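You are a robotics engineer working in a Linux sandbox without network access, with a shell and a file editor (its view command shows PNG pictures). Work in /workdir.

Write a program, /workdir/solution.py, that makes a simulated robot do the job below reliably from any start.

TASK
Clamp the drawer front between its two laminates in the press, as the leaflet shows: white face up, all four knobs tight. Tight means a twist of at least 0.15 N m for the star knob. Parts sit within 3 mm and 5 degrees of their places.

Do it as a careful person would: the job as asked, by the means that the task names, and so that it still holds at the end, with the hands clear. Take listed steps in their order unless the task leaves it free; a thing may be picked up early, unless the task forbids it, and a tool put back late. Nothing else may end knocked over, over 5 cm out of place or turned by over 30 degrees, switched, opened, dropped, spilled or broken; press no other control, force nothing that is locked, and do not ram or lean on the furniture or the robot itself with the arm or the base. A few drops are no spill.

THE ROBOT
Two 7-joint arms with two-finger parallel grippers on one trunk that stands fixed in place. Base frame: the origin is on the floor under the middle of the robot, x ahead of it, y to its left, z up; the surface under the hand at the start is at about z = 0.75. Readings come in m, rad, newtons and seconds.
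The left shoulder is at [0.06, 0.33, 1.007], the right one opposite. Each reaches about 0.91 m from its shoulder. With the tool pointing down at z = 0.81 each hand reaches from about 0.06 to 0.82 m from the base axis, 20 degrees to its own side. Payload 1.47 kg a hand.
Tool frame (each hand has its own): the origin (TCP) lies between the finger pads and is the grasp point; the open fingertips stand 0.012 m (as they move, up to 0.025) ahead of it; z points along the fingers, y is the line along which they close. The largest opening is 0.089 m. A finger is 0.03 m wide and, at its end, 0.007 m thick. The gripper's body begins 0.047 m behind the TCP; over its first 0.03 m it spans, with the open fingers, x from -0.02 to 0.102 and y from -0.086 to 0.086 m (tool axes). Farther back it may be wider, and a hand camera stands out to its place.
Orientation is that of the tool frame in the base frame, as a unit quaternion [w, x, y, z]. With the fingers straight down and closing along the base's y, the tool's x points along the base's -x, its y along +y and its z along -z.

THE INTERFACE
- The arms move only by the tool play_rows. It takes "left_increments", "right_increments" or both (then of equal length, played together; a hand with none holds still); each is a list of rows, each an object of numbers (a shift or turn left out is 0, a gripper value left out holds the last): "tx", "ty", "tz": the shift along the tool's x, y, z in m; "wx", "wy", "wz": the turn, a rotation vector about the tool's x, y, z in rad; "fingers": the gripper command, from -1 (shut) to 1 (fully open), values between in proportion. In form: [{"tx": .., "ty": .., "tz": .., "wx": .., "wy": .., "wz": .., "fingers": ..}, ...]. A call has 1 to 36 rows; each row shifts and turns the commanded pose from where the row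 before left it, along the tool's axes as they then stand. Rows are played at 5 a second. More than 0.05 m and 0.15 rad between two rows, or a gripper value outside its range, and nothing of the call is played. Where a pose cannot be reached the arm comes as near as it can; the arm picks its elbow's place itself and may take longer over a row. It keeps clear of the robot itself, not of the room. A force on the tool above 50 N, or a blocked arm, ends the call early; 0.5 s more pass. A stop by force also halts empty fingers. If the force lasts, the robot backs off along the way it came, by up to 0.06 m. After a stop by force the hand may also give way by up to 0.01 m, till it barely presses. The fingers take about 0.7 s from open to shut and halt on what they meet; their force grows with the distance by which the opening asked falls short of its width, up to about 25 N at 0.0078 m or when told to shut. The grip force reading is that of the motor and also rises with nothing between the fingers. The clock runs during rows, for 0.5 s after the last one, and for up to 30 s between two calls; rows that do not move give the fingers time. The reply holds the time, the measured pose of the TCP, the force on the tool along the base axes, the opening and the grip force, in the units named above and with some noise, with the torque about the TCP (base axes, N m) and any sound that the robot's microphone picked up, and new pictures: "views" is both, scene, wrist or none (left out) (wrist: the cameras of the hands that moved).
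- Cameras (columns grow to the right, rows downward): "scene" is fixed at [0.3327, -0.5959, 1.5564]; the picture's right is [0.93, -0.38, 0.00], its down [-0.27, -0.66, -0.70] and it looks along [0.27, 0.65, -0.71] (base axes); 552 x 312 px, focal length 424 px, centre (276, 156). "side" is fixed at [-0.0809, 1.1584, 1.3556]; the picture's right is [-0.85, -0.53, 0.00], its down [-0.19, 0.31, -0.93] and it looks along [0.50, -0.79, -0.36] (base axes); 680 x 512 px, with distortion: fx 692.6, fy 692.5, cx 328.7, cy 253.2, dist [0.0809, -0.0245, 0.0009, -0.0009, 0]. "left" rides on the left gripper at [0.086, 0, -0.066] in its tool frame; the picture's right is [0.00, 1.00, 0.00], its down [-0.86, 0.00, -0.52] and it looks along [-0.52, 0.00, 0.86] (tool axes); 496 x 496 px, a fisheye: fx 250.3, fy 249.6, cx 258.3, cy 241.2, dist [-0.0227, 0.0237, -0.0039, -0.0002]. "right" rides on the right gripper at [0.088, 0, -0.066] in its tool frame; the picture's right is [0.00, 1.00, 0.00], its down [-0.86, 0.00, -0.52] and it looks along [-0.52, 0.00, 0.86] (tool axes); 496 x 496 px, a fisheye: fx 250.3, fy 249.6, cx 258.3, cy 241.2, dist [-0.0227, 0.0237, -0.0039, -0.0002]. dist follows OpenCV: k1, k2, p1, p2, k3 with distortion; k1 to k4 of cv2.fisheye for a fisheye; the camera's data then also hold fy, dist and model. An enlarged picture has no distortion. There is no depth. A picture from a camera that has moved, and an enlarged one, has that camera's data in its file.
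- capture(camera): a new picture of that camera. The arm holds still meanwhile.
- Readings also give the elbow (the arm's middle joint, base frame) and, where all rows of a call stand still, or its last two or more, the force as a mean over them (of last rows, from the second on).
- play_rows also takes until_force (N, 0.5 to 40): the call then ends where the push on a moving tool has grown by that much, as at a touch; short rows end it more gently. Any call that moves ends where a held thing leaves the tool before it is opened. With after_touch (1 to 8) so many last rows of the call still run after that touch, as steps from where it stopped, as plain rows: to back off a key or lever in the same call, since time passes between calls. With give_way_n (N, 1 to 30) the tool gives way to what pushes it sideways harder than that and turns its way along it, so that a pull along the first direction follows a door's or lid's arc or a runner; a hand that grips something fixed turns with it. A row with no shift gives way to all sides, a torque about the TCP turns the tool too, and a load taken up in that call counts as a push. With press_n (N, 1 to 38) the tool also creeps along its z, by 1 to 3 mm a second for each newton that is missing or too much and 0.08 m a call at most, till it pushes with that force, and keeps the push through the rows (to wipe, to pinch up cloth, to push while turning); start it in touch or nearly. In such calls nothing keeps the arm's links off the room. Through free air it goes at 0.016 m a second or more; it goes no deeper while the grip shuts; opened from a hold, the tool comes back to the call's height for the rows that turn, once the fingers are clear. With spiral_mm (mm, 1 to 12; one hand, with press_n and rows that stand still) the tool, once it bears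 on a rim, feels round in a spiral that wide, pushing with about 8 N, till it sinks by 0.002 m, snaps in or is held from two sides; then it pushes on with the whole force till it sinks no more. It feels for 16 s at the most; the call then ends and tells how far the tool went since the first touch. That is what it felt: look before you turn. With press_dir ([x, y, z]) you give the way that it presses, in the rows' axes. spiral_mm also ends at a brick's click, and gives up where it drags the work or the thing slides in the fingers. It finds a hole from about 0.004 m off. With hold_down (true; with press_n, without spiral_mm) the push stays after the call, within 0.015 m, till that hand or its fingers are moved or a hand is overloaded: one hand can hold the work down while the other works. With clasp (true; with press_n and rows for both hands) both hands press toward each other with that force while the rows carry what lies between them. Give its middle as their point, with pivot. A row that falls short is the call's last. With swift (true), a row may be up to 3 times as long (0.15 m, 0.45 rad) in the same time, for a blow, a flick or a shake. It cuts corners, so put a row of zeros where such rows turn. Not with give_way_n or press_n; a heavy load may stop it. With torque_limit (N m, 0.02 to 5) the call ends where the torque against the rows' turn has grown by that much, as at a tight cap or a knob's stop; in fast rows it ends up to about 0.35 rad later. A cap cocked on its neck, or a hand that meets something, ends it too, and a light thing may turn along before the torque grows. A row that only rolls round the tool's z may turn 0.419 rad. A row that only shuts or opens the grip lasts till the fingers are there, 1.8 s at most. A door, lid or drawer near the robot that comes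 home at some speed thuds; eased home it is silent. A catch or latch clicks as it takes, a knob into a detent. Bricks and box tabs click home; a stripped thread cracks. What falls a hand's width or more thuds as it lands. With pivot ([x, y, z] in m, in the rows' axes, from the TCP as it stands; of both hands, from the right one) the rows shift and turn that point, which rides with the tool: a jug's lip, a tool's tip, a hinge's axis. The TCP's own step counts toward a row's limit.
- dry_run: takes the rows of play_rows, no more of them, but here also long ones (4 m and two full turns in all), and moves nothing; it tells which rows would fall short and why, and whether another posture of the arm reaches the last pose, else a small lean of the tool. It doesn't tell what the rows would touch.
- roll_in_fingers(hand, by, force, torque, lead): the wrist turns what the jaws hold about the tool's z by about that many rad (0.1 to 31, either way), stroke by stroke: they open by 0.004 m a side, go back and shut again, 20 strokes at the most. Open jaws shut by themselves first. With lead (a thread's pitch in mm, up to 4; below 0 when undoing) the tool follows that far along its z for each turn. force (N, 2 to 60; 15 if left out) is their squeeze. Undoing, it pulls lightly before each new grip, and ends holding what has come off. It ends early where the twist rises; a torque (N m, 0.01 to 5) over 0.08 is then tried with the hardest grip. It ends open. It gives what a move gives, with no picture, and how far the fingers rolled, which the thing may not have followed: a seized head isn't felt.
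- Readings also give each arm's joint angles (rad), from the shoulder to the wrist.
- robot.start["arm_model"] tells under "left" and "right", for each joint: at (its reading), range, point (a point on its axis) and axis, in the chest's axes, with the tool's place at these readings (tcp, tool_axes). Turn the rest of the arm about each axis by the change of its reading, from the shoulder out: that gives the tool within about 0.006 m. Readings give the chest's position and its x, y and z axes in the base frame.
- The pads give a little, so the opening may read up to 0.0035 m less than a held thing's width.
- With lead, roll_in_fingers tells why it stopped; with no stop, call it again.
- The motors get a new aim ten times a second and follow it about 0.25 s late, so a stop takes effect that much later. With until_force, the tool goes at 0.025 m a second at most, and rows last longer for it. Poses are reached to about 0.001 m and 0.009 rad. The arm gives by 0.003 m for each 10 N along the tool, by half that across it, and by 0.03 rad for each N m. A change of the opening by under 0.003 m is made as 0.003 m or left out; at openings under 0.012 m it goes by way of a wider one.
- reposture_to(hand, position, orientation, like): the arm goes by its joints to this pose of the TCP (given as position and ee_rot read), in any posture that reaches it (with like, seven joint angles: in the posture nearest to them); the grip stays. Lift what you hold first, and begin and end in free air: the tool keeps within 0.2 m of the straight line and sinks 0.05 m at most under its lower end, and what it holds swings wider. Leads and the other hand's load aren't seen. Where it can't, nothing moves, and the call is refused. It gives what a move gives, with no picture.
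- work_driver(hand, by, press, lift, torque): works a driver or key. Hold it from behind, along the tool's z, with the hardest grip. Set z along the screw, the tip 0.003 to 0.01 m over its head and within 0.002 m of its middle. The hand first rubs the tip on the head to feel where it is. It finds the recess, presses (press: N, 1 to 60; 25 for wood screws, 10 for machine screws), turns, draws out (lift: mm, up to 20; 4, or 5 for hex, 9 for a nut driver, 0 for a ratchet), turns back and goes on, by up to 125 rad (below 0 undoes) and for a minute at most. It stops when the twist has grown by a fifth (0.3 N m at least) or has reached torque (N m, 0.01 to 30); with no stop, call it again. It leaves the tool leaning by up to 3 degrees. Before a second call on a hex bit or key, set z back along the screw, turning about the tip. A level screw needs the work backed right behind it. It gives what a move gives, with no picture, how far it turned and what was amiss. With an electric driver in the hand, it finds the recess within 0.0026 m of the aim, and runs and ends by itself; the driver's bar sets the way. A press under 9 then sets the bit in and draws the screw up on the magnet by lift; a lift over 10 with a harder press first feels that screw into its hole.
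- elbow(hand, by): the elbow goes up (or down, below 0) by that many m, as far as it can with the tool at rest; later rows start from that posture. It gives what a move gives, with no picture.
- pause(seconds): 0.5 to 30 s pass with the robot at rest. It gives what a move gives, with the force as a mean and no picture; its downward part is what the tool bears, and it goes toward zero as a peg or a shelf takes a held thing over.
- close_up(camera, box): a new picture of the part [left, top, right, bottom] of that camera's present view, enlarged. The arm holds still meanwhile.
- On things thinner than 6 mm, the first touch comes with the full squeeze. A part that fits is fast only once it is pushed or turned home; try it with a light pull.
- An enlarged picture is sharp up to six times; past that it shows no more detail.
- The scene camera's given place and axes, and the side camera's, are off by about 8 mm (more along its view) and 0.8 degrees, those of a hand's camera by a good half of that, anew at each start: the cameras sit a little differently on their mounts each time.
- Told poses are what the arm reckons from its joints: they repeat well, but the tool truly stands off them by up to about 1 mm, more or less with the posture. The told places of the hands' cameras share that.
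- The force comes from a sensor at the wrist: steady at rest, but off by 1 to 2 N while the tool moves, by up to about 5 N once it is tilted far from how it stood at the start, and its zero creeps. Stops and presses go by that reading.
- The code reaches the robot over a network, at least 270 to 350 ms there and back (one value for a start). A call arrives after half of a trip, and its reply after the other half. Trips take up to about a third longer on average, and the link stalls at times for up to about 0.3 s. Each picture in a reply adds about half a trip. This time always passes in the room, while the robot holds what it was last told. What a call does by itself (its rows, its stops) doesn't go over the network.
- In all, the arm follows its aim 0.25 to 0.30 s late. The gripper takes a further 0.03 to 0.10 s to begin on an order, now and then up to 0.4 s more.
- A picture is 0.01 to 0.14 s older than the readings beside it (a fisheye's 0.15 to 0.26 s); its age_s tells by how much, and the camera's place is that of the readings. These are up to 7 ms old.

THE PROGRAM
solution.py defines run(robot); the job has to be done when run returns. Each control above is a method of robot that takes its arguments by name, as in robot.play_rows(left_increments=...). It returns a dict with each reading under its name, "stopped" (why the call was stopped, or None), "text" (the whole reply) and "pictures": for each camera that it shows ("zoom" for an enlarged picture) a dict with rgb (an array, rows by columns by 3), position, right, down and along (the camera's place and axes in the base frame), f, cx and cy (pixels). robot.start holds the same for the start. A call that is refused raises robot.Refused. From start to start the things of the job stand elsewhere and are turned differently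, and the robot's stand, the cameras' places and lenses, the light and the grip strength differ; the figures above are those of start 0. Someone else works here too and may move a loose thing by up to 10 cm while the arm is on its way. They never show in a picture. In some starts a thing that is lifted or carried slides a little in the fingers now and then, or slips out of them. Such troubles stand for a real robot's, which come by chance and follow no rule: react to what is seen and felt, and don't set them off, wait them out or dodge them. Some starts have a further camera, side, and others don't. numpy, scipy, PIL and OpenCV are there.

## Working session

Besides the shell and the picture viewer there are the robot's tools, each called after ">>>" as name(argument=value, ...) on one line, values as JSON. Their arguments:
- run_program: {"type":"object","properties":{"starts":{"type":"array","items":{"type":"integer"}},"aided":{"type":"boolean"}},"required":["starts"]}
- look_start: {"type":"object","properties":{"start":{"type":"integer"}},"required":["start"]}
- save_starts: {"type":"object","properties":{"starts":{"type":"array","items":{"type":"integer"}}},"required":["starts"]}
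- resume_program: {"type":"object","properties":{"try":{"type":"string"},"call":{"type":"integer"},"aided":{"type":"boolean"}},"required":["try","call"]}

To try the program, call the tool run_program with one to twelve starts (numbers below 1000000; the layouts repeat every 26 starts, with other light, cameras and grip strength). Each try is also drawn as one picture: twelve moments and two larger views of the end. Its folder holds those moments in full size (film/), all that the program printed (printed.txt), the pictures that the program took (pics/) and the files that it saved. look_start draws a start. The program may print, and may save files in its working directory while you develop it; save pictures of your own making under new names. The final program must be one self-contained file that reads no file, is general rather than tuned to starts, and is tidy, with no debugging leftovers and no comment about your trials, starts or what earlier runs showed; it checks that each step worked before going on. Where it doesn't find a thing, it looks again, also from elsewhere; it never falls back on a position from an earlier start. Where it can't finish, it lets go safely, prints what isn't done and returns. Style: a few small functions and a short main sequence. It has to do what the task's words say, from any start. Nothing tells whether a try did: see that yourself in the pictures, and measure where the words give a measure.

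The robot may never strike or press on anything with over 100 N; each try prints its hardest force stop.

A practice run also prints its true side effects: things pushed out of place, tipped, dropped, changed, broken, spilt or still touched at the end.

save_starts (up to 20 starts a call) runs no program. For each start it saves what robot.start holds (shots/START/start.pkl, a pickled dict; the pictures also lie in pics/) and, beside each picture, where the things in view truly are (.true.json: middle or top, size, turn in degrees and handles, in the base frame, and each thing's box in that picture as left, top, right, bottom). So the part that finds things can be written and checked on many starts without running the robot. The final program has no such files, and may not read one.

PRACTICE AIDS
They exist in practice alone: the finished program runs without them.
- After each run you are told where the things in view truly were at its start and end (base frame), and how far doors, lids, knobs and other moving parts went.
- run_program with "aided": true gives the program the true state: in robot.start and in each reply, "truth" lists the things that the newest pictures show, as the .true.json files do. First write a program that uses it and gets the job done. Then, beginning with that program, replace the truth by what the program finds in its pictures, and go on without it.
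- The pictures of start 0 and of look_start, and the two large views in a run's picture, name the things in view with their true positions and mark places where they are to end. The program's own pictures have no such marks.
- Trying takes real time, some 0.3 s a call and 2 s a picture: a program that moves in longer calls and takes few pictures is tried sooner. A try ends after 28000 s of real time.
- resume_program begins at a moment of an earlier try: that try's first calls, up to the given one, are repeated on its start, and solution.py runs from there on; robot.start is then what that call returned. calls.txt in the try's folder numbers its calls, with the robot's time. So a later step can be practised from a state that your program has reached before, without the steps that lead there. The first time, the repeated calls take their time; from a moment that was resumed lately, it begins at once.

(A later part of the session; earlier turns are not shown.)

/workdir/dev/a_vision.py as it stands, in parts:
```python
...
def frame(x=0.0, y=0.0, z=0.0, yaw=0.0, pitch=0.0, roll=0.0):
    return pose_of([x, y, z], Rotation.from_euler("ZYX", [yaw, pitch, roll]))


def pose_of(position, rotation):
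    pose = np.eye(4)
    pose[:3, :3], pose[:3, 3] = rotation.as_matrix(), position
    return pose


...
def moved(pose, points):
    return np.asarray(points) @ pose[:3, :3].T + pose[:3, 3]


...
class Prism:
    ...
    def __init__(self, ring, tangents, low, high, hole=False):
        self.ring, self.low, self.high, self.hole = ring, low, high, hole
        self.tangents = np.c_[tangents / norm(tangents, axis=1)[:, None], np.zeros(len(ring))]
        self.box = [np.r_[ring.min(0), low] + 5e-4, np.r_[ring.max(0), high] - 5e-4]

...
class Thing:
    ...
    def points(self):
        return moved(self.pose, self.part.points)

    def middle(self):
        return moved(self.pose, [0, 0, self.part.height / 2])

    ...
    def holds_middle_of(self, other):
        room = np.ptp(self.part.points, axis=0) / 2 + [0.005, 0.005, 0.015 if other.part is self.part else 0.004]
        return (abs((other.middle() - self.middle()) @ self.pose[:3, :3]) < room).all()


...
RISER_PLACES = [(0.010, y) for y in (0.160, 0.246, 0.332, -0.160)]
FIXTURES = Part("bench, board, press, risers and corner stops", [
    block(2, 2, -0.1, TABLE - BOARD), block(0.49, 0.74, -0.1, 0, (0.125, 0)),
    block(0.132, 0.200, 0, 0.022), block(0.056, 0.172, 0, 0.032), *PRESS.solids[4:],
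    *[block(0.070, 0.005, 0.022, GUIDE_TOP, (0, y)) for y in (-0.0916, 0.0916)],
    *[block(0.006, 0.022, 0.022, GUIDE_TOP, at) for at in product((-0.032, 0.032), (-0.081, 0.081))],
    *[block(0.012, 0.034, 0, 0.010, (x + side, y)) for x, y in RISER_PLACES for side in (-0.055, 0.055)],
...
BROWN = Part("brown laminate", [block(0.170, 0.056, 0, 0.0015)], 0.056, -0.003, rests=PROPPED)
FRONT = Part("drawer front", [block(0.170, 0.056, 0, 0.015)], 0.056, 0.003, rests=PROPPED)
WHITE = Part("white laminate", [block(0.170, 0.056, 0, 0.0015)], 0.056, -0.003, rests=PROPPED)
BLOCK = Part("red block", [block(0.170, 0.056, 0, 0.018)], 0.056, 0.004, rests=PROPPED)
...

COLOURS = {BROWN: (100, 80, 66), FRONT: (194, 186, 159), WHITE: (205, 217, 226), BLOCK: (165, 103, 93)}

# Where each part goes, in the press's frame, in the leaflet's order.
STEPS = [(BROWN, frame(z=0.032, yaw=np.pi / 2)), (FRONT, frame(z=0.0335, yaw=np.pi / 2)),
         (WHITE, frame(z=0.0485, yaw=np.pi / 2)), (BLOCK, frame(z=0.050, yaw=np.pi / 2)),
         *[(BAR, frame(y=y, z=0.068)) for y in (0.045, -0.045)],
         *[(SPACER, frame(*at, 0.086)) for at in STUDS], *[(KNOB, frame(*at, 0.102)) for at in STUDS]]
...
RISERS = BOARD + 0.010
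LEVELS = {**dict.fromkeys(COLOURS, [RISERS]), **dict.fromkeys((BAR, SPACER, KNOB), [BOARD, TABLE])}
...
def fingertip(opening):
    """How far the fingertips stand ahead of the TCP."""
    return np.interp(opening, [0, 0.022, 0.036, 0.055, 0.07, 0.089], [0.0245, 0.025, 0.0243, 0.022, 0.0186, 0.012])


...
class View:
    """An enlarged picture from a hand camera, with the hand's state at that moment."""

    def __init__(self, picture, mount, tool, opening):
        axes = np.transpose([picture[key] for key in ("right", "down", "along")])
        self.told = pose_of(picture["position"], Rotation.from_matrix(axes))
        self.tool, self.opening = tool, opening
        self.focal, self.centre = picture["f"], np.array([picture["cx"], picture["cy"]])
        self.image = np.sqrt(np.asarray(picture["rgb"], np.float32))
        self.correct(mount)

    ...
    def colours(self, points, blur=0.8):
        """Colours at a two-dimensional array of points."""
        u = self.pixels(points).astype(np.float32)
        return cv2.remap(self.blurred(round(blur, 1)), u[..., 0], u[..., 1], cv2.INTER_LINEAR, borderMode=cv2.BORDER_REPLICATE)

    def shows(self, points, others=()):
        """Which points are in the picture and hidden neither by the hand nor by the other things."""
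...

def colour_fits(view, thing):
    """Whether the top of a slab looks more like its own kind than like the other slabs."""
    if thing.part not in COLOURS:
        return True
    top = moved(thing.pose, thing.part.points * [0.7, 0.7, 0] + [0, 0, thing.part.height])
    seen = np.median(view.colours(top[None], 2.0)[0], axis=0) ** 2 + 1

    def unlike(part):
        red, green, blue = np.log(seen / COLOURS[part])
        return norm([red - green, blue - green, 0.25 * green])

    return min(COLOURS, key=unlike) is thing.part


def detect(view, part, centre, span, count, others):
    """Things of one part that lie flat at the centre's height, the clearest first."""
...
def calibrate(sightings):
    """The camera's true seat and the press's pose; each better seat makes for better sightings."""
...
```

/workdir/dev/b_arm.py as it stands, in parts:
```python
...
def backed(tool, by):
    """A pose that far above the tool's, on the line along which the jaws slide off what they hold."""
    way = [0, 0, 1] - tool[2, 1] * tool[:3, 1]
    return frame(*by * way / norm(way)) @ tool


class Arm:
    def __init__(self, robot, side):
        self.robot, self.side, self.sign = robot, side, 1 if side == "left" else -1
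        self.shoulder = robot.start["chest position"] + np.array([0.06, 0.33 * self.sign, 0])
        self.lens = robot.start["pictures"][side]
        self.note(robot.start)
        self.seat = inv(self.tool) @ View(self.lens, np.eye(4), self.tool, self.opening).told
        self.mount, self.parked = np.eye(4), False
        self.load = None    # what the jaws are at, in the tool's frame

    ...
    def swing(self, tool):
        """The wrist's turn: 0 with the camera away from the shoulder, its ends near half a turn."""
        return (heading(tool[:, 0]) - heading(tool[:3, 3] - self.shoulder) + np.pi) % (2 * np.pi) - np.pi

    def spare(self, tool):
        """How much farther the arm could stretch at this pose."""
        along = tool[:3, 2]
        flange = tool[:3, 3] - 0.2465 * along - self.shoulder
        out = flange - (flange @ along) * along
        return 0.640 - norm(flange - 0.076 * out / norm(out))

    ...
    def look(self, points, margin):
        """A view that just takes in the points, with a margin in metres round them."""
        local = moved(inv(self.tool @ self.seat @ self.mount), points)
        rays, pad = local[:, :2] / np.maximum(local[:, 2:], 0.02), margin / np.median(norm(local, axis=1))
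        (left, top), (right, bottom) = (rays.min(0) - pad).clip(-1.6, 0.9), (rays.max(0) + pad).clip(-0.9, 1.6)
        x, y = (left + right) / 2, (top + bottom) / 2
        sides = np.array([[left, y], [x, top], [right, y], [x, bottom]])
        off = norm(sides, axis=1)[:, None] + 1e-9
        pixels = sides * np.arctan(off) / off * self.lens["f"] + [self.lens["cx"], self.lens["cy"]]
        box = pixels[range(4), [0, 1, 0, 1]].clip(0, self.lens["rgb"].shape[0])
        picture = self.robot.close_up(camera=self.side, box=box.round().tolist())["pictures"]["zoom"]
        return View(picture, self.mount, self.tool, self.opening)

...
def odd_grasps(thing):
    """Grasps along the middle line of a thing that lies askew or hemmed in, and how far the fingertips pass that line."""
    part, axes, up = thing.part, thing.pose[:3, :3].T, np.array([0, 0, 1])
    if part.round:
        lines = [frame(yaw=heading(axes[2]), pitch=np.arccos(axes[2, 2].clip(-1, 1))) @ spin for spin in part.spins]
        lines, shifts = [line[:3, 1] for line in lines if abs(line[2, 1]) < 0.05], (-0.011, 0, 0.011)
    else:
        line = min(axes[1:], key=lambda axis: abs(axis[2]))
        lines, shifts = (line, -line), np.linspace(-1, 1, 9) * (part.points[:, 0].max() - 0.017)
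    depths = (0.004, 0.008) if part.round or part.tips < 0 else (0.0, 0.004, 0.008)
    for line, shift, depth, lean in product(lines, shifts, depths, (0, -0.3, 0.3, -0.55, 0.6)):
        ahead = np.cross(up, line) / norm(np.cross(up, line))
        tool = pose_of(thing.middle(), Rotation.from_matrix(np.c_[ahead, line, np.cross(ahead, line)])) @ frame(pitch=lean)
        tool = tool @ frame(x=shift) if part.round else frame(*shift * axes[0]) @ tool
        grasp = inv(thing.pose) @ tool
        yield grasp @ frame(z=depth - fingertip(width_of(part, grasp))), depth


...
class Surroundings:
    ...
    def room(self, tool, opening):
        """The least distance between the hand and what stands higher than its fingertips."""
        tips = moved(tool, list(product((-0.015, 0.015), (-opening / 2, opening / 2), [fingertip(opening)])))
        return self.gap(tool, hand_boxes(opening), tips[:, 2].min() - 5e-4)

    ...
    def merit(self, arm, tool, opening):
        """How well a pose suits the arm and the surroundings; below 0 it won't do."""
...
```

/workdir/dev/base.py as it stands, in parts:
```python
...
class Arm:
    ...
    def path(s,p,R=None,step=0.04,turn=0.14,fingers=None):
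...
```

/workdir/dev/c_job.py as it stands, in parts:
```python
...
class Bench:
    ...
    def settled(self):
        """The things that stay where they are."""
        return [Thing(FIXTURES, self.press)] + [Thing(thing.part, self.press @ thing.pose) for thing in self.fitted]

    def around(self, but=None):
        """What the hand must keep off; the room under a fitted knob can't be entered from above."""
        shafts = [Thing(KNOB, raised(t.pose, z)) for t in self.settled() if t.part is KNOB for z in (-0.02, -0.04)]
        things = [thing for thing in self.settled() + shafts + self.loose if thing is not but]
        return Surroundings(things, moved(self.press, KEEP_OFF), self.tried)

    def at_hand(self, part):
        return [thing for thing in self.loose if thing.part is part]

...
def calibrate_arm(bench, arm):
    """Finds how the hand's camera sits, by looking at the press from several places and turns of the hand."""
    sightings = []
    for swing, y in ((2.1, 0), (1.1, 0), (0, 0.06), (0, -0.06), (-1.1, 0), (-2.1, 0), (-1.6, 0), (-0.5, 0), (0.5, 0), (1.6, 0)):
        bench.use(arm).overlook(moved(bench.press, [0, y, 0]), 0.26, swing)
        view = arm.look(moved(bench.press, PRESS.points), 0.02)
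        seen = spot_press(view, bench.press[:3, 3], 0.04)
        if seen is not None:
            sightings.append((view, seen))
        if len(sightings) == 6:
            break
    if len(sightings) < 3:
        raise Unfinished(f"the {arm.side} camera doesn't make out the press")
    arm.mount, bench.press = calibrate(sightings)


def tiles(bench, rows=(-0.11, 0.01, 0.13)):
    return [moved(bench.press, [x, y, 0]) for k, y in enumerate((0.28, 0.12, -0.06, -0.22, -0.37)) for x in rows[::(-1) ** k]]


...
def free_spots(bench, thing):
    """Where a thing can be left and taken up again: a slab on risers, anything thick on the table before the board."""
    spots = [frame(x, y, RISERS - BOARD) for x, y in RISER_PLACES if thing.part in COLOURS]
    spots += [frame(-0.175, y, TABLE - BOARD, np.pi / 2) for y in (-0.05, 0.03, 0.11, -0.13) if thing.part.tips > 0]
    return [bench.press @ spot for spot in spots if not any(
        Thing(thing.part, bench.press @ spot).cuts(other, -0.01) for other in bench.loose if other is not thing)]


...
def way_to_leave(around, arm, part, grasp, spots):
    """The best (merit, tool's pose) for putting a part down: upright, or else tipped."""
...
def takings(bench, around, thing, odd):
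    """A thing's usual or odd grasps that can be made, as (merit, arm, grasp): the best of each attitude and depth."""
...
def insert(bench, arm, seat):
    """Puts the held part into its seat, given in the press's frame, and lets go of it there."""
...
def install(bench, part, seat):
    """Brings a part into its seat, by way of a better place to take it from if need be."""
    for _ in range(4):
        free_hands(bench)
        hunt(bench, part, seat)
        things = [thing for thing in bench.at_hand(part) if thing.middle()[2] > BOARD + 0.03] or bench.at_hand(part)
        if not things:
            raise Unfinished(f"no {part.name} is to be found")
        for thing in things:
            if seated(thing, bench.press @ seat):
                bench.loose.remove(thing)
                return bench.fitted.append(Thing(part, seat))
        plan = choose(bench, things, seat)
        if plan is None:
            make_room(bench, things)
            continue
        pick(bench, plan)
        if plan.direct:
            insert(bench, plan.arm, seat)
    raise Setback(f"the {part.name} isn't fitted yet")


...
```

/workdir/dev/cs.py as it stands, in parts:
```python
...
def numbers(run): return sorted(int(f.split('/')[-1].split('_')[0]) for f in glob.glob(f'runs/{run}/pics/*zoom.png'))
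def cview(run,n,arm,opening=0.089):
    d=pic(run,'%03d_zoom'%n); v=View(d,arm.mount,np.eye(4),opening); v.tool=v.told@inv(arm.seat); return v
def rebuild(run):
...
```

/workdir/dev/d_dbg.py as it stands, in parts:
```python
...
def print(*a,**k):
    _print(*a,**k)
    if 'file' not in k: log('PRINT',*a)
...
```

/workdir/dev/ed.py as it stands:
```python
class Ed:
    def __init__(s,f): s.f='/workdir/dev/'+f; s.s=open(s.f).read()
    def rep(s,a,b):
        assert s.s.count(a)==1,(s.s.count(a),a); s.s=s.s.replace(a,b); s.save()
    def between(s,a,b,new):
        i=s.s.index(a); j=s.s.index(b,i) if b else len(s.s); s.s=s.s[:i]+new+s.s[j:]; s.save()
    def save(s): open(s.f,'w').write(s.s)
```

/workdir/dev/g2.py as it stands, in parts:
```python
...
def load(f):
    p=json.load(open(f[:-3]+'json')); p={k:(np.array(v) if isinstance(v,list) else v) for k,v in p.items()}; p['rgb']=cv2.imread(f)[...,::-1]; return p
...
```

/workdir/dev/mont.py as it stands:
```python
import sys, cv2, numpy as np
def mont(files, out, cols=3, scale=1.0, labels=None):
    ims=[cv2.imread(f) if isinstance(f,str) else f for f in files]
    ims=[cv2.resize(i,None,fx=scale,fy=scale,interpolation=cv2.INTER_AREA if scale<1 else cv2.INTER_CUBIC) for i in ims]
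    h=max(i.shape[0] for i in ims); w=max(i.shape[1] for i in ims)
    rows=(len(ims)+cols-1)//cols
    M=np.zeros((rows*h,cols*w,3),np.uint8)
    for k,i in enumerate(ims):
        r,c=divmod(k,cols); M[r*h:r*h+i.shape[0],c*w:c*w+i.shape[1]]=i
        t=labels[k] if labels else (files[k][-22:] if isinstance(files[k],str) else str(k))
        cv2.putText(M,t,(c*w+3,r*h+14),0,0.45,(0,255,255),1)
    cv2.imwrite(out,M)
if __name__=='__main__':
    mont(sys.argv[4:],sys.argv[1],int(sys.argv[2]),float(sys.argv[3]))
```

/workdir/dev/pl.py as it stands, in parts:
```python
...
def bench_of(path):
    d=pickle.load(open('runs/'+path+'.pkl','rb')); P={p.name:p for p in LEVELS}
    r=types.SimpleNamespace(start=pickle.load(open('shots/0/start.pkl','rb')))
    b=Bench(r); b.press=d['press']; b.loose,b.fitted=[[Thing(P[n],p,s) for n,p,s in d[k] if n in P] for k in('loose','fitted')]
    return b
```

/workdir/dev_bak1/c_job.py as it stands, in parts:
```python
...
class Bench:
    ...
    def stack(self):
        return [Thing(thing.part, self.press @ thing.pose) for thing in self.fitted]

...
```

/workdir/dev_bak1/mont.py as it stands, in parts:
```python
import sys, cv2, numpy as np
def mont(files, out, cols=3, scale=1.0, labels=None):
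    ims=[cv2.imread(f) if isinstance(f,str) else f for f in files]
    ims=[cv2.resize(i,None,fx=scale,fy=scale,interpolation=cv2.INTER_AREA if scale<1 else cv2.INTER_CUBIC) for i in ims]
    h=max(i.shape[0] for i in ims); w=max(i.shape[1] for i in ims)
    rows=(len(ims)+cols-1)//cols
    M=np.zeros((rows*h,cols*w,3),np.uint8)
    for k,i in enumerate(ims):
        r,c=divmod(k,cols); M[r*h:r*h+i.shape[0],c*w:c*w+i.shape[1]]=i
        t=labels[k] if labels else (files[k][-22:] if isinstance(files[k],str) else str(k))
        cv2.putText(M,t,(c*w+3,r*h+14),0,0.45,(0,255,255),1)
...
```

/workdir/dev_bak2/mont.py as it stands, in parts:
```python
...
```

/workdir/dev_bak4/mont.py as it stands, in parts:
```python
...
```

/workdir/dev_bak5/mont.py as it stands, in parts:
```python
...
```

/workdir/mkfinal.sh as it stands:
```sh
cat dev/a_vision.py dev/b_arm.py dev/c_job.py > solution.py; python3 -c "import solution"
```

View /workdir/v/m.png

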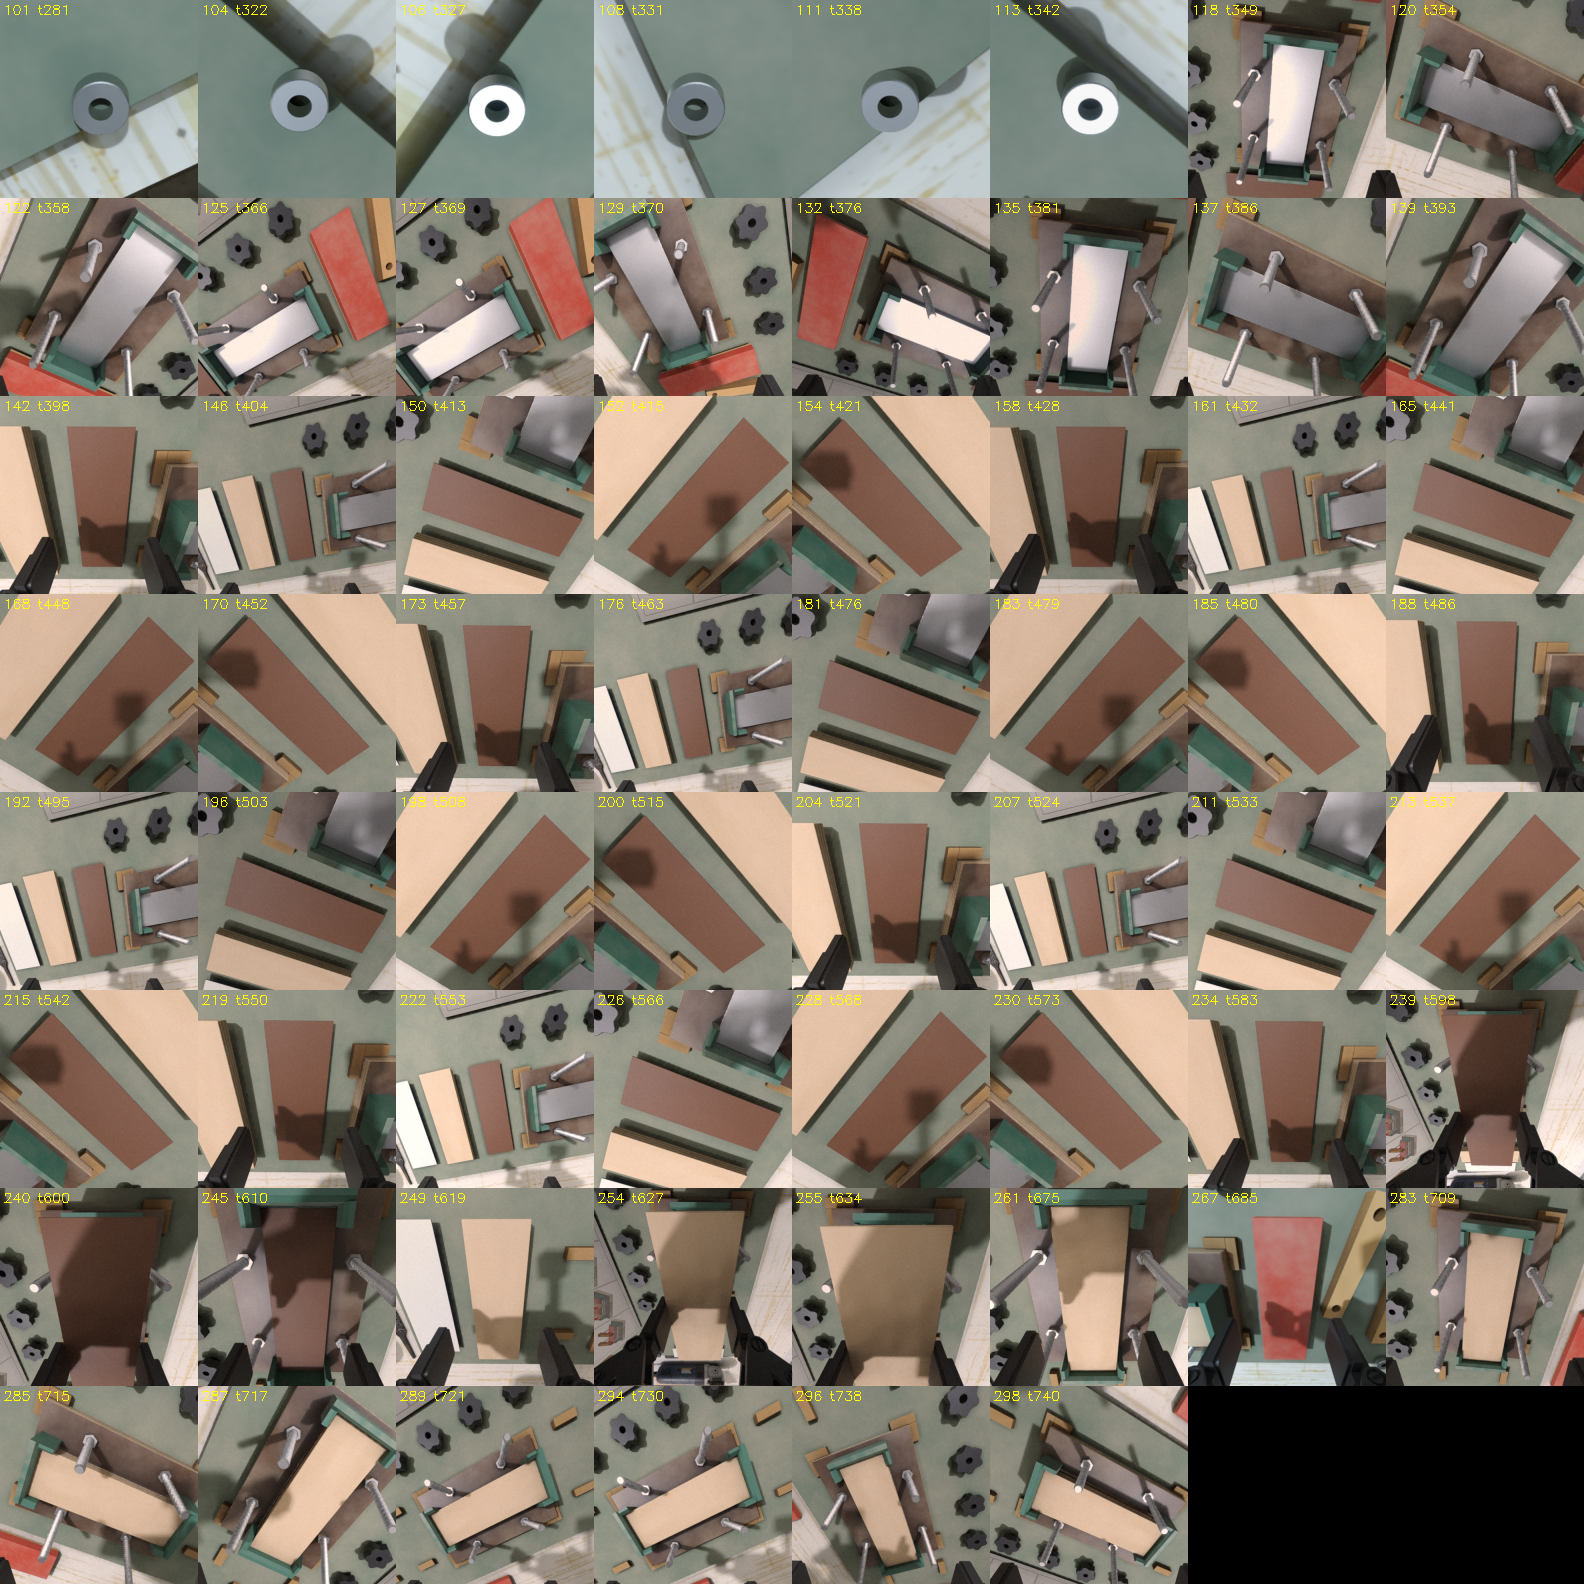

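```bash
cd /workdir; export OMP_NUM_THREADS=1; cat > dev/w1.py <<'E'
from cs import *
P={p.name:p for p in LEVELS}
def pview(d):
    v=View.__new__(View)
    v.told,v.tool,v.opening,v.focal,v.centre=d['told'],d['tool'],d['opening'],d['focal'],d['centre']
    v.camera=v.told@d['mount']; v.eye=v.camera[:3,3]; v.image=np.sqrt(cv2.imdecode(d['rgb'],1).astype(np.float32)); return v
BARE=np.array([[x,y,0] for x in (-0.085,-0.078,0.078,0.085) for y in np.linspace(-0.06,0.06,9)])
def board(v,press):
    pts=moved(press,BARE); s=v.shows(pts,[Thing(FIXTURES,press)]); return v.colours(pts[None],2.0)[0][s]**2
def top(v,t):
    pts=moved(t.pose,t.part.points*[.7,.7,0]+[0,0,t.part.height])
    return np.median(v.colours(pts[None],2.0)[0],0)**2+1 if v.shows(pts).mean()>0.8 else None
out=[]
for r in sorted(glob.glob('runs/0[23]*')):
    if not os.path.exists(r+'/s0.pkl') or not os.path.exists(r+'/v020.pkl'): continue
    log=open(r+'/log.txt').read() if os.path.exists(r+'/log.txt') else ''
    s0=pickle.load(open(r+'/s0.pkl','rb')); press=s0['press']; B={'left':[],'right':[]}; S=[]
    clean='PRINT' not in log.split('FITTED 4')[0] and 'SETDOWN' not in log.split('FITTED 4')[0]
    for f in sorted(glob.glob(r+'/v*.pkl')):
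        d=pickle.load(open(f,'rb'))
        if 'fitted' not in d or len(d['fitted'])>3: break
        v=pview(d); k=len(d['fitted'])
        home=[Thing(p,press@frame(*at,.01)) for p,at in zip(COLOURS,RISER_PLACES)]
        if d['by']=='calibrate_arm': B[d['side']].append(board(v,press)); T=[]
        elif d['by']=='find_press': T=[]
        elif d['t']<=s0['t']: T=home
        elif clean and d['by']=='look_again': T=[home[k]]
        elif clean and d['by']=='confirm': T=[Thing(STEPS[k][0],press@STEPS[k][1])]
        else: T=[]
        for t in T:
            c=top(v,t)
            if c is not None: S.append((d['side'],d['by'],t.part.name,c))
    if S: out.append((r,B,S))
run='040_start153'; b=rebuild(run); ns=numbers(run); press=b.press; home=[Thing(p,press@frame(*at,.01)) for p,at in zip(COLOURS,RISER_PLACES)]
B={a.side:[board(cview(run,n,a),press) for n in k] for a,k in ((b.arms[1],ns[1:7]),(b.arms[0],ns[7:13]))}; S=[]
for n,a,T in [(n,0,home) for n in ns[13:17]+[146,161,150,152]]+[(n,0,home[:1]) for n in (142,158,173,234)]+[(249,0,home[1:2]),(267,1,home[3:])]+[(125,0,home[3:]),(132,0,home[3:])]:
    for t in T:
        c=top(cview(run,n,b.arms[a]),t)
        if c is not None: S.append((b.arms[a].side,str(n),t.part.name,c))
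out.append((run,B,S)); pickle.dump(out,open('v/col.pkl','wb')); print(len(out),len({r.split('start')[1] for r,_,_ in out}))
E
time python3 dev/w1.py; cat > dev/w2.py <<'E'
import pickle,numpy as np,cv2
np.set_printoptions(precision=3,suppress=True,linewidth=200)
D=pickle.load(open('v/col.pkl','rb'))
N=['brown laminate','drawer front','white laminate','red block']; col=[(30,60,130),(0,180,220),(160,160,160),(0,0,255)]
REF=np.exp(np.mean([np.log(np.median(np.vstack(v),0)) for r,B,S in D for v in B.values()],0)); print('board',REF)
ims=[]
for mode in (0,1):
    im=np.full((600,700,3),255,np.uint8); im2=im.copy(); F={n:[] for n in N}
    for r,B,S in D:
        for side,by,n,c in S:
            cast=np.median(np.vstack(B[side]),0)/REF if mode else 1
            l=np.log(c/cast); f=[l[0]-l[1],l[2]-l[1],l[1]]; F[n].append(f)
            cv2.circle(im,(int(150+500*f[0]),int(200-700*f[1])),4 if '153' in r else 2,col[N.index(n)],1 if '153' in r else -1)
            cv2.circle(im2,(int(150+500*f[0]),int(1400-240*f[2])),4 if '153' in r else 2,col[N.index(n)],1 if '153' in r else -1)
    for n in N: f=np.array(F[n]); m=f.mean(0); print(mode,n,len(f),m,f.std(0),np.exp([m[0]+m[2],m[2],m[1]+m[2]]).round())
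    ims.append(np.hstack([im,im2]))
cv2.imwrite('v/m.png',np.vstack(ims))
E
python3 dev/w2.py
```

```text
79 42
board [108.485 121.631 107.624]
0 brown laminate 416 [ 0.246 -0.184  4.405] [0.057 0.055 0.139] [105.  82.  68.]
0 drawer front 332 [ 0.067 -0.159  5.192] [0.037 0.031 0.091] [192. 180. 153.]
0 white laminate 267 [-0.05   0.023  5.387] [0.036 0.024 0.086] [208. 219. 224.]
0 red block 341 [ 0.58  -0.143  4.488] [0.09  0.051 0.226] [159.  89.  77.]
1 brown laminate 416 [ 0.249 -0.18   4.413] [0.037 0.042 0.107] [106.  83.  69.]
1 drawer front 332 [ 0.071 -0.157  5.198] [0.014 0.011 0.077] [194. 181. 155.]
1 white laminate 267 [-0.045  0.026  5.397] [0.018 0.028 0.082] [211. 221. 227.]
1 red block 341 [ 0.58  -0.138  4.484] [0.088 0.034 0.199] [158.  89.  77.]
real	0m30.459s
user	0m28.407s
sys	0m1.160s
```

View /workdir/v/m.png

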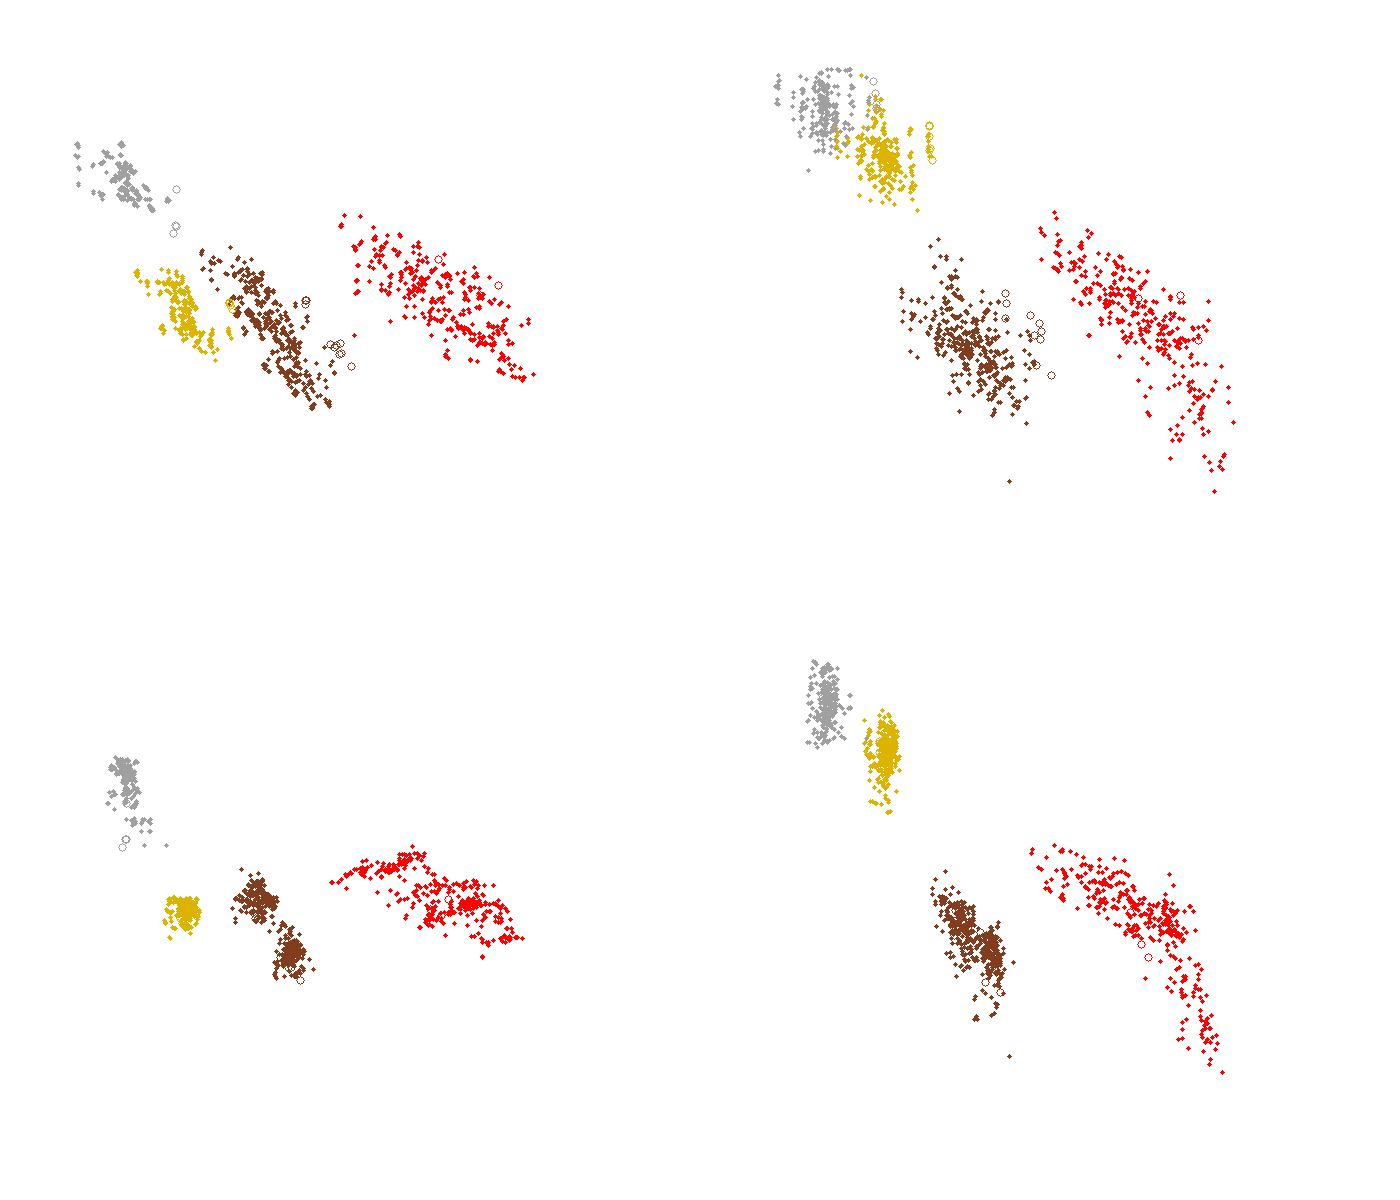

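```bash
cd /workdir; export OMP_NUM_THREADS=1; cat > dev/w3.py <<'E'
import pickle,numpy as np
from scipy.optimize import minimize
np.set_printoptions(precision=3,suppress=True,linewidth=200)
D=pickle.load(open('v/col.pkl','rb'))
N=['brown laminate','drawer front','white laminate','red block']; REF=np.array([108,122,108.])
X=np.array([np.log(c/(np.median(np.vstack(B[s]),0)/REF)) for r,B,S in D for s,by,n,c in S]); Y=np.array([N.index(n) for r,B,S in D for s,by,n,c in S])
def margins(C):
    d=X[:,None]-np.log(C)[None]; u=np.linalg.norm(np.stack([d[...,0]-d[...,1],d[...,2]-d[...,1],.25*d[...,1]]),axis=0)
    own=u[np.arange(len(Y)),Y].copy(); u[np.arange(len(Y)),Y]=9; m=u.min(1)-own
    return np.array([m[Y==k].min() for k in range(4)])
for C in ([(100,80,66),(194,186,159),(205,217,226),(165,103,93)],[(100,80,66),(194,181,155),(210,218,218),(165,103,93)],[(100,80,66),(194,181,153),(210,218,216),(168,104,94)],[(98,78,64),(194,181,153),(210,218,216),(165,103,93)]): print(C,margins(np.array(C,float)))
print([len(np.vstack(v)) for r,B,S in D[-5:] for v in B.values()])
E
python3 dev/w3.py; python3 - <<'E'
import sys; sys.path.insert(0,'dev')
from ed import Ed
e=Ed('a_vision.py')
e.rep('''COLOURS = {BROWN: (100, 80, 66), FRONT: (194, 186, 159), WHITE: (205, 217, 226), BLOCK: (165, 103, 93)}
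''','''COLOURS = {BROWN: (98, 78, 64), FRONT: (194, 181, 153), WHITE: (210, 218, 216), BLOCK: (165, 103, 93)}
BOARD_COLOUR = (108, 122, 108)
''')
e.rep('''    def __init__(self, picture, mount, tool, opening):''','''    def __init__(self, picture, mount, cast, tool, opening):''')
e.rep('''        self.tool, self.opening = tool, opening
''','''        self.cast, self.tool, self.opening = cast, tool, opening
''')
e.rep('''def colour_fits(view, thing):''','''def colour_cast(views, press):
    """How a camera tints what it shows, judged by the bare board beside the press."""
    bare = moved(press, list(product((-0.085, -0.078, 0.078, 0.085), np.linspace(-0.06, 0.06, 9), [0])))
    seen = [view.colours(bare[None], 2.0)[0][view.shows(bare, [Thing(FIXTURES, press)])] for view in views]
    return np.median(np.vstack(seen), axis=0) ** 2 / BOARD_COLOUR


def colour_fits(view, thing):''')
e.rep("np.log(seen / COLOURS[part])","np.log(seen / view.cast / COLOURS[part])")
e=Ed('b_arm.py')
e.rep('''        self.seat = inv(self.tool) @ View(self.lens, np.eye(4), self.tool, self.opening).told
        self.mount, self.parked = np.eye(4), False
''','''        self.mount, self.cast, self.parked = np.eye(4), np.ones(3), False
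        self.seat = inv(self.tool) @ View(self.lens, self.mount, self.cast, self.tool, self.opening).told
''')
e.rep("return View(picture, self.mount, self.tool, self.opening)","return View(picture, self.mount, self.cast, self.tool, self.opening)")
e=Ed('c_job.py')
e.rep('''    arm.mount, bench.press = calibrate(sightings)
''','''    arm.mount, bench.press = calibrate(sightings)
    arm.cast = colour_cast([view for view, _ in sightings], bench.press)
''')
e.rep('''                bench.loose.remove(thing)
                return''','''                bench.loose = [other for other in bench.loose if not thing.holds_middle_of(other)]
                return''')
e=Ed('cs.py')
e.rep("View(d,arm.mount,np.eye(4),opening)","View(d,arm.mount,arm.cast,np.eye(4),opening)")
e=Ed('vt.py'); e.rep("v.d=d","v.d=d; v.cast=np.ones(3)")
E
cat > dev/r3.py <<'E'
from cs import *
run='040_start153'; b=rebuild(run); ns=numbers(run); a=b.arms[0]
for cast in (np.ones(3),colour_cast([cview(run,n,a) for n in ns[7:13]],b.press)):
    a.cast=cast; print('cast',cast)
    for n,p in zip(ns[13:19],tiles(b)):
        v=cview(run,n,a); print(n,[(t.part.name,'%.2f'%t.score,t.pose[:2,3].round(3),'%.2f'%v.shows(t.points()).mean()) for part in COLOURS for t in detect(v,part,np.r_[p[:2],RISERS],0.16,6,b.settled())])
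    for n in (142,158,173): print(n,[t.score for t in detect(cview(run,n,a,0.069),BROWN,np.array([.605,.225,RISERS]),0.02,3,b.settled())])
E
python3 dev/r3.py
```

```text
[(100, 80, 66), (194, 186, 159), (205, 217, 226), (165, 103, 93)] [ 0.084  0.127 -0.043  0.059]
[(100, 80, 66), (194, 181, 155), (210, 218, 218), (165, 103, 93)] [0.06  0.11  0.006 0.059]
[(100, 80, 66), (194, 181, 153), (210, 218, 216), (168, 104, 94)] [0.062 0.097 0.024 0.051]
[(98, 78, 64), (194, 181, 153), (210, 218, 216), (165, 103, 93)] [0.053 0.097 0.024 0.061]
[208, 204, 208, 204, 208, 204, 208, 204, 207, 210]
cast [1. 1. 1.]
56 [('brown laminate', '0.84', array([0.6  , 0.224]), '0.77'), ('drawer front', '0.76', array([0.595, 0.31 ]), '0.76'), ('white laminate', '0.91', array([0.605, 0.396]), '0.73')]
58 [('brown laminate', '0.79', array([0.605, 0.224]), '1.00'), ('drawer front', '0.87', array([0.605, 0.31 ]), '1.00'), ('white laminate', '0.87', array([0.605, 0.396]), '1.00')]
63 [('brown laminate', '0.68', array([0.605, 0.223]), '0.62'), ('drawer front', '0.79', array([0.603, 0.31 ]), '0.66'), ('white laminate', '0.91', array([0.605, 0.396]), '0.69')]
66 [('brown laminate', '0.81', array([0.605, 0.224]), '0.66'), ('drawer front', '0.82', array([0.605, 0.311]), '0.52')]
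68 [('brown laminate', '0.73', array([0.605, 0.224]), '1.00'), ('drawer front', '0.74', array([0.605, 0.311]), '0.97')]
71 [('brown laminate', '0.75', array([0.604, 0.224]), '0.82')]
142 []
158 []
173 []
cast [1.1911 1.0694 1.0898]
56 [('brown laminate', '0.84', array([0.6  , 0.224]), '0.77'), ('drawer front', '0.76', array([0.595, 0.31 ]), '0.76'), ('white laminate', '0.91', array([0.605, 0.396]), '0.73')]
58 [('brown laminate', '0.79', array([0.605, 0.224]), '1.00'), ('drawer front', '0.87', array([0.605, 0.31 ]), '1.00'), ('white laminate', '0.87', array([0.605, 0.396]), '1.00')]
63 [('brown laminate', '0.68', array([0.605, 0.223]), '0.62'), ('drawer front', '0.79', array([0.603, 0.31 ]), '0.66'), ('white laminate', '0.91', array([0.605, 0.396]), '0.69')]
66 [('brown laminate', '0.81', array([0.605, 0.224]), '0.66'), ('drawer front', '0.82', array([0.605, 0.311]), '0.52')]
68 [('brown laminate', '0.73', array([0.605, 0.224]), '1.00'), ('drawer front', '0.74', array([0.605, 0.311]), '0.97')]
71 [('brown laminate', '0.75', array([0.604, 0.224]), '0.82')]
142 [np.float64(0.8129821140284998)]
158 [np.float64(0.7518820274644553)]
173 [np.float64(0.7834122204325784)]
```

```bash
cd /workdir; export OMP_NUM_THREADS=1; cat > dev/w4.py <<'E'
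import pickle,numpy as np
np.set_printoptions(precision=3,suppress=True,linewidth=200)
D=pickle.load(open('v/col.pkl','rb'))
N=['brown laminate','drawer front','white laminate','red block']; REF=np.array([108,122,108.])
R=[(c,np.median(np.vstack(B[s]),0)/REF,N.index(n),r,by) for r,B,S in D for s,by,n,c in S]
c,k,Y=[np.array([x[i] for x in R]) for i in range(3)]
C=np.array([(98,78,64),(194,181,153),(210,218,216),(165,103,93)],float)
def margins(d,show=0):
    u=np.linalg.norm(np.stack([d[...,0]-d[...,1],d[...,2]-d[...,1],.25*d[...,1]]),axis=0)
    own=u[np.arange(len(Y)),Y].copy(); u[np.arange(len(Y)),Y]=9; m=u.min(1)-own
    for i in np.argsort(m)[:show]: print('  ',m[i].round(3),R[i])
    return np.array([m[Y==j].min() for j in range(4)])
print(margins(np.log((c/k)[:,None]/C),6))
for p in (0.5,0.7,0.85): print(p,margins(np.log((c/k**p)[:,None]/C)))
for q in (2,4,6):
  for W in [(210,218,216),(208,218,221)]:
    C[2]=W; print('fade',q,W,margins(np.log((c/k**(1-(c/256)**q))[:,None]/C)))
E
python3 dev/w4.py
```

```text
   0.024 (array([255.486, 255.491, 255.498], dtype=float32), array([1.292, 1.326, 1.415]), 2, 'runs/027_start90', 'glance')
   0.024 (array([255.077, 255.205, 255.223], dtype=float32), array([1.292, 1.326, 1.415]), 2, 'runs/027_start90', 'confirm')
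   0.024 (array([255.228, 255.214, 255.356], dtype=float32), array([1.292, 1.326, 1.415]), 2, 'runs/027_start90', 'look_again')
   0.053 (array([110.39 ,  85.565,  73.055], dtype=float32), array([0.833, 0.775, 0.753]), 0, 'runs/035_start103', 'glance')
   0.057 (array([136.724, 110.769,  97.353], dtype=float32), array([1.086, 1.037, 1.079]), 0, 'runs/022_start0', 'glance')
   0.059 (array([130.659, 106.566,  95.02 ], dtype=float32), array([1.086, 1.037, 1.079]), 0, 'runs/022_start0', 'glance')
[0.053 0.097 0.024 0.061]
0.5 [0.047 0.072 0.089 0.105]
0.7 [0.063 0.11  0.071 0.095]
0.85 [0.061 0.115 0.048 0.078]
fade 2 (210, 218, 216) [0.055 0.061 0.03  0.132]
fade 2 (208, 218, 221) [0.055 0.085 0.01  0.132]
fade 4 (210, 218, 216) [0.05  0.093 0.016 0.101]
fade 4 (208, 218, 221) [ 0.05   0.118 -0.004  0.101]
fade 6 (210, 218, 216) [0.052 0.101 0.006 0.083]
fade 6 (208, 218, 221) [ 0.052  0.125 -0.015  0.083]
```

```bash
cd /workdir; export OMP_NUM_THREADS=1; python3 - <<'E'
import sys; sys.path.insert(0,'dev')
from ed import Ed
e=Ed('a_vision.py')
e.rep('''    """How a camera tints what it shows, judged by the bare board beside the press."""''','''    """How a camera tints things, judged by the bare board beside the press; toned down, as glare has no tint."""''')
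e.rep("return np.median(np.vstack(seen), axis=0) ** 2 / BOARD_COLOUR","return (np.median(np.vstack(seen), axis=0) ** 2 / BOARD_COLOUR) ** 0.7")
e=Ed('b_arm.py')
e.rep('''        line = min(axes[1:], key=lambda axis: abs(axis[2]))
        lines, shifts = (line, -line), np.linspace(-1, 1, 9) * (part.points[:, 0].max() - 0.017)
''','''        lines = [line for line in (*axes[1:], *-axes[1:]) if abs(line[2]) < 0.82]
        shifts = np.linspace(-1, 1, 9) * (part.points[:, 0].max() - 0.017)
''')
E
cat > dev/r4.py <<'E'
from cs import *
b=bench_of('040_start162/s3'); t=b.at_hand(BLOCK)[0]; ar=b.around(but=t)
print(len(takings(b,ar,t,True)))
for arm in b.arms:
  for sg in (1,-1):
    for sh in (-0.085,-0.077,-0.068,0.068,0.077,0.085):
      for depth in (-0.018,-0.012,0):
        for lean in (0,-0.3,0.3,-0.55,0.6):
            line=sg*t.pose[:3,2]; ahead=np.cross([0,0,1],line); ahead/=norm(ahead)
            tool=frame(*sh*t.pose[:3,0])@pose_of(t.middle(), Rotation.from_matrix(np.c_[ahead, line, np.cross(ahead, line)])) @ frame(pitch=lean)@frame(z=depth-fingertip(.018))
            m=ar.merit(arm,tool,.031); r=ar.room(tool,.031)
            if r>0.001 and lean==0 or m>0: print(arm.side,sg,sh,depth,lean,'%.2f room %.4f swing %.2f spare %.3f'%(m,r,arm.swing(tool),arm.spare(tool)),[ar.room(backed(tool,by),.031).round(4) for by in (0.018,0.036,0.055)], m>0 and way_to_leave(ar,arm,BLOCK,inv(t.pose)@tool,free_spots(b,t))[0])
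E
python3 dev/r4.py
```

```text
0
left 1 -0.085 -0.018 0.3 2.49 room 0.0126 swing 0.83 spare 0.301 [np.float64(0.0262), np.float64(0.0208), np.float64(0.0152)] 8.83936430122647
left 1 -0.077 -0.018 0.3 2.49 room 0.0194 swing 0.82 spare 0.294 [np.float64(0.0185), np.float64(0.0132), np.float64(0.0076)] 8.839609600095297
left 1 -0.068 -0.018 0.3 2.49 room 0.0127 swing 0.81 spare 0.286 [np.float64(0.0097), np.float64(0.0046), np.float64(0.0)] 8.839884183716675
left -1 0.085 -0.018 0 -1.00 room 0.0027 swing -2.68 spare 0.072 [np.float64(0.0027), np.float64(0.0027), np.float64(0.0027)] False
left -1 0.085 -0.012 0 -1.00 room 0.0027 swing -2.68 spare 0.071 [np.float64(0.0027), np.float64(0.0027), np.float64(0.0027)] False
right 1 -0.085 -0.018 0.3 2.50 room 0.0126 swing -0.44 spare 0.068 [np.float64(0.0262), np.float64(0.0208), np.float64(0.0152)] 8.839713782293673
right 1 -0.077 -0.018 0.3 2.50 room 0.0194 swing -0.43 spare 0.064 [np.float64(0.0185), np.float64(0.0132), np.float64(0.0076)] 8.83993480834424
right 1 -0.068 -0.018 0.3 2.50 room 0.0127 swing -0.42 spare 0.058 [np.float64(0.0097), np.float64(0.0046), np.float64(0.0)] 8.840182220819115
right -1 0.085 -0.018 0 -1.00 room 0.0027 swing 2.64 spare -0.117 [np.float64(0.0027), np.float64(0.0027), np.float64(0.0027)] False
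right -1 0.085 -0.012 0 -1.00 room 0.0027 swing 2.64 spare -0.114 [np.float64(0.0027), np.float64(0.0027), np.float64(0.0027)] False
```

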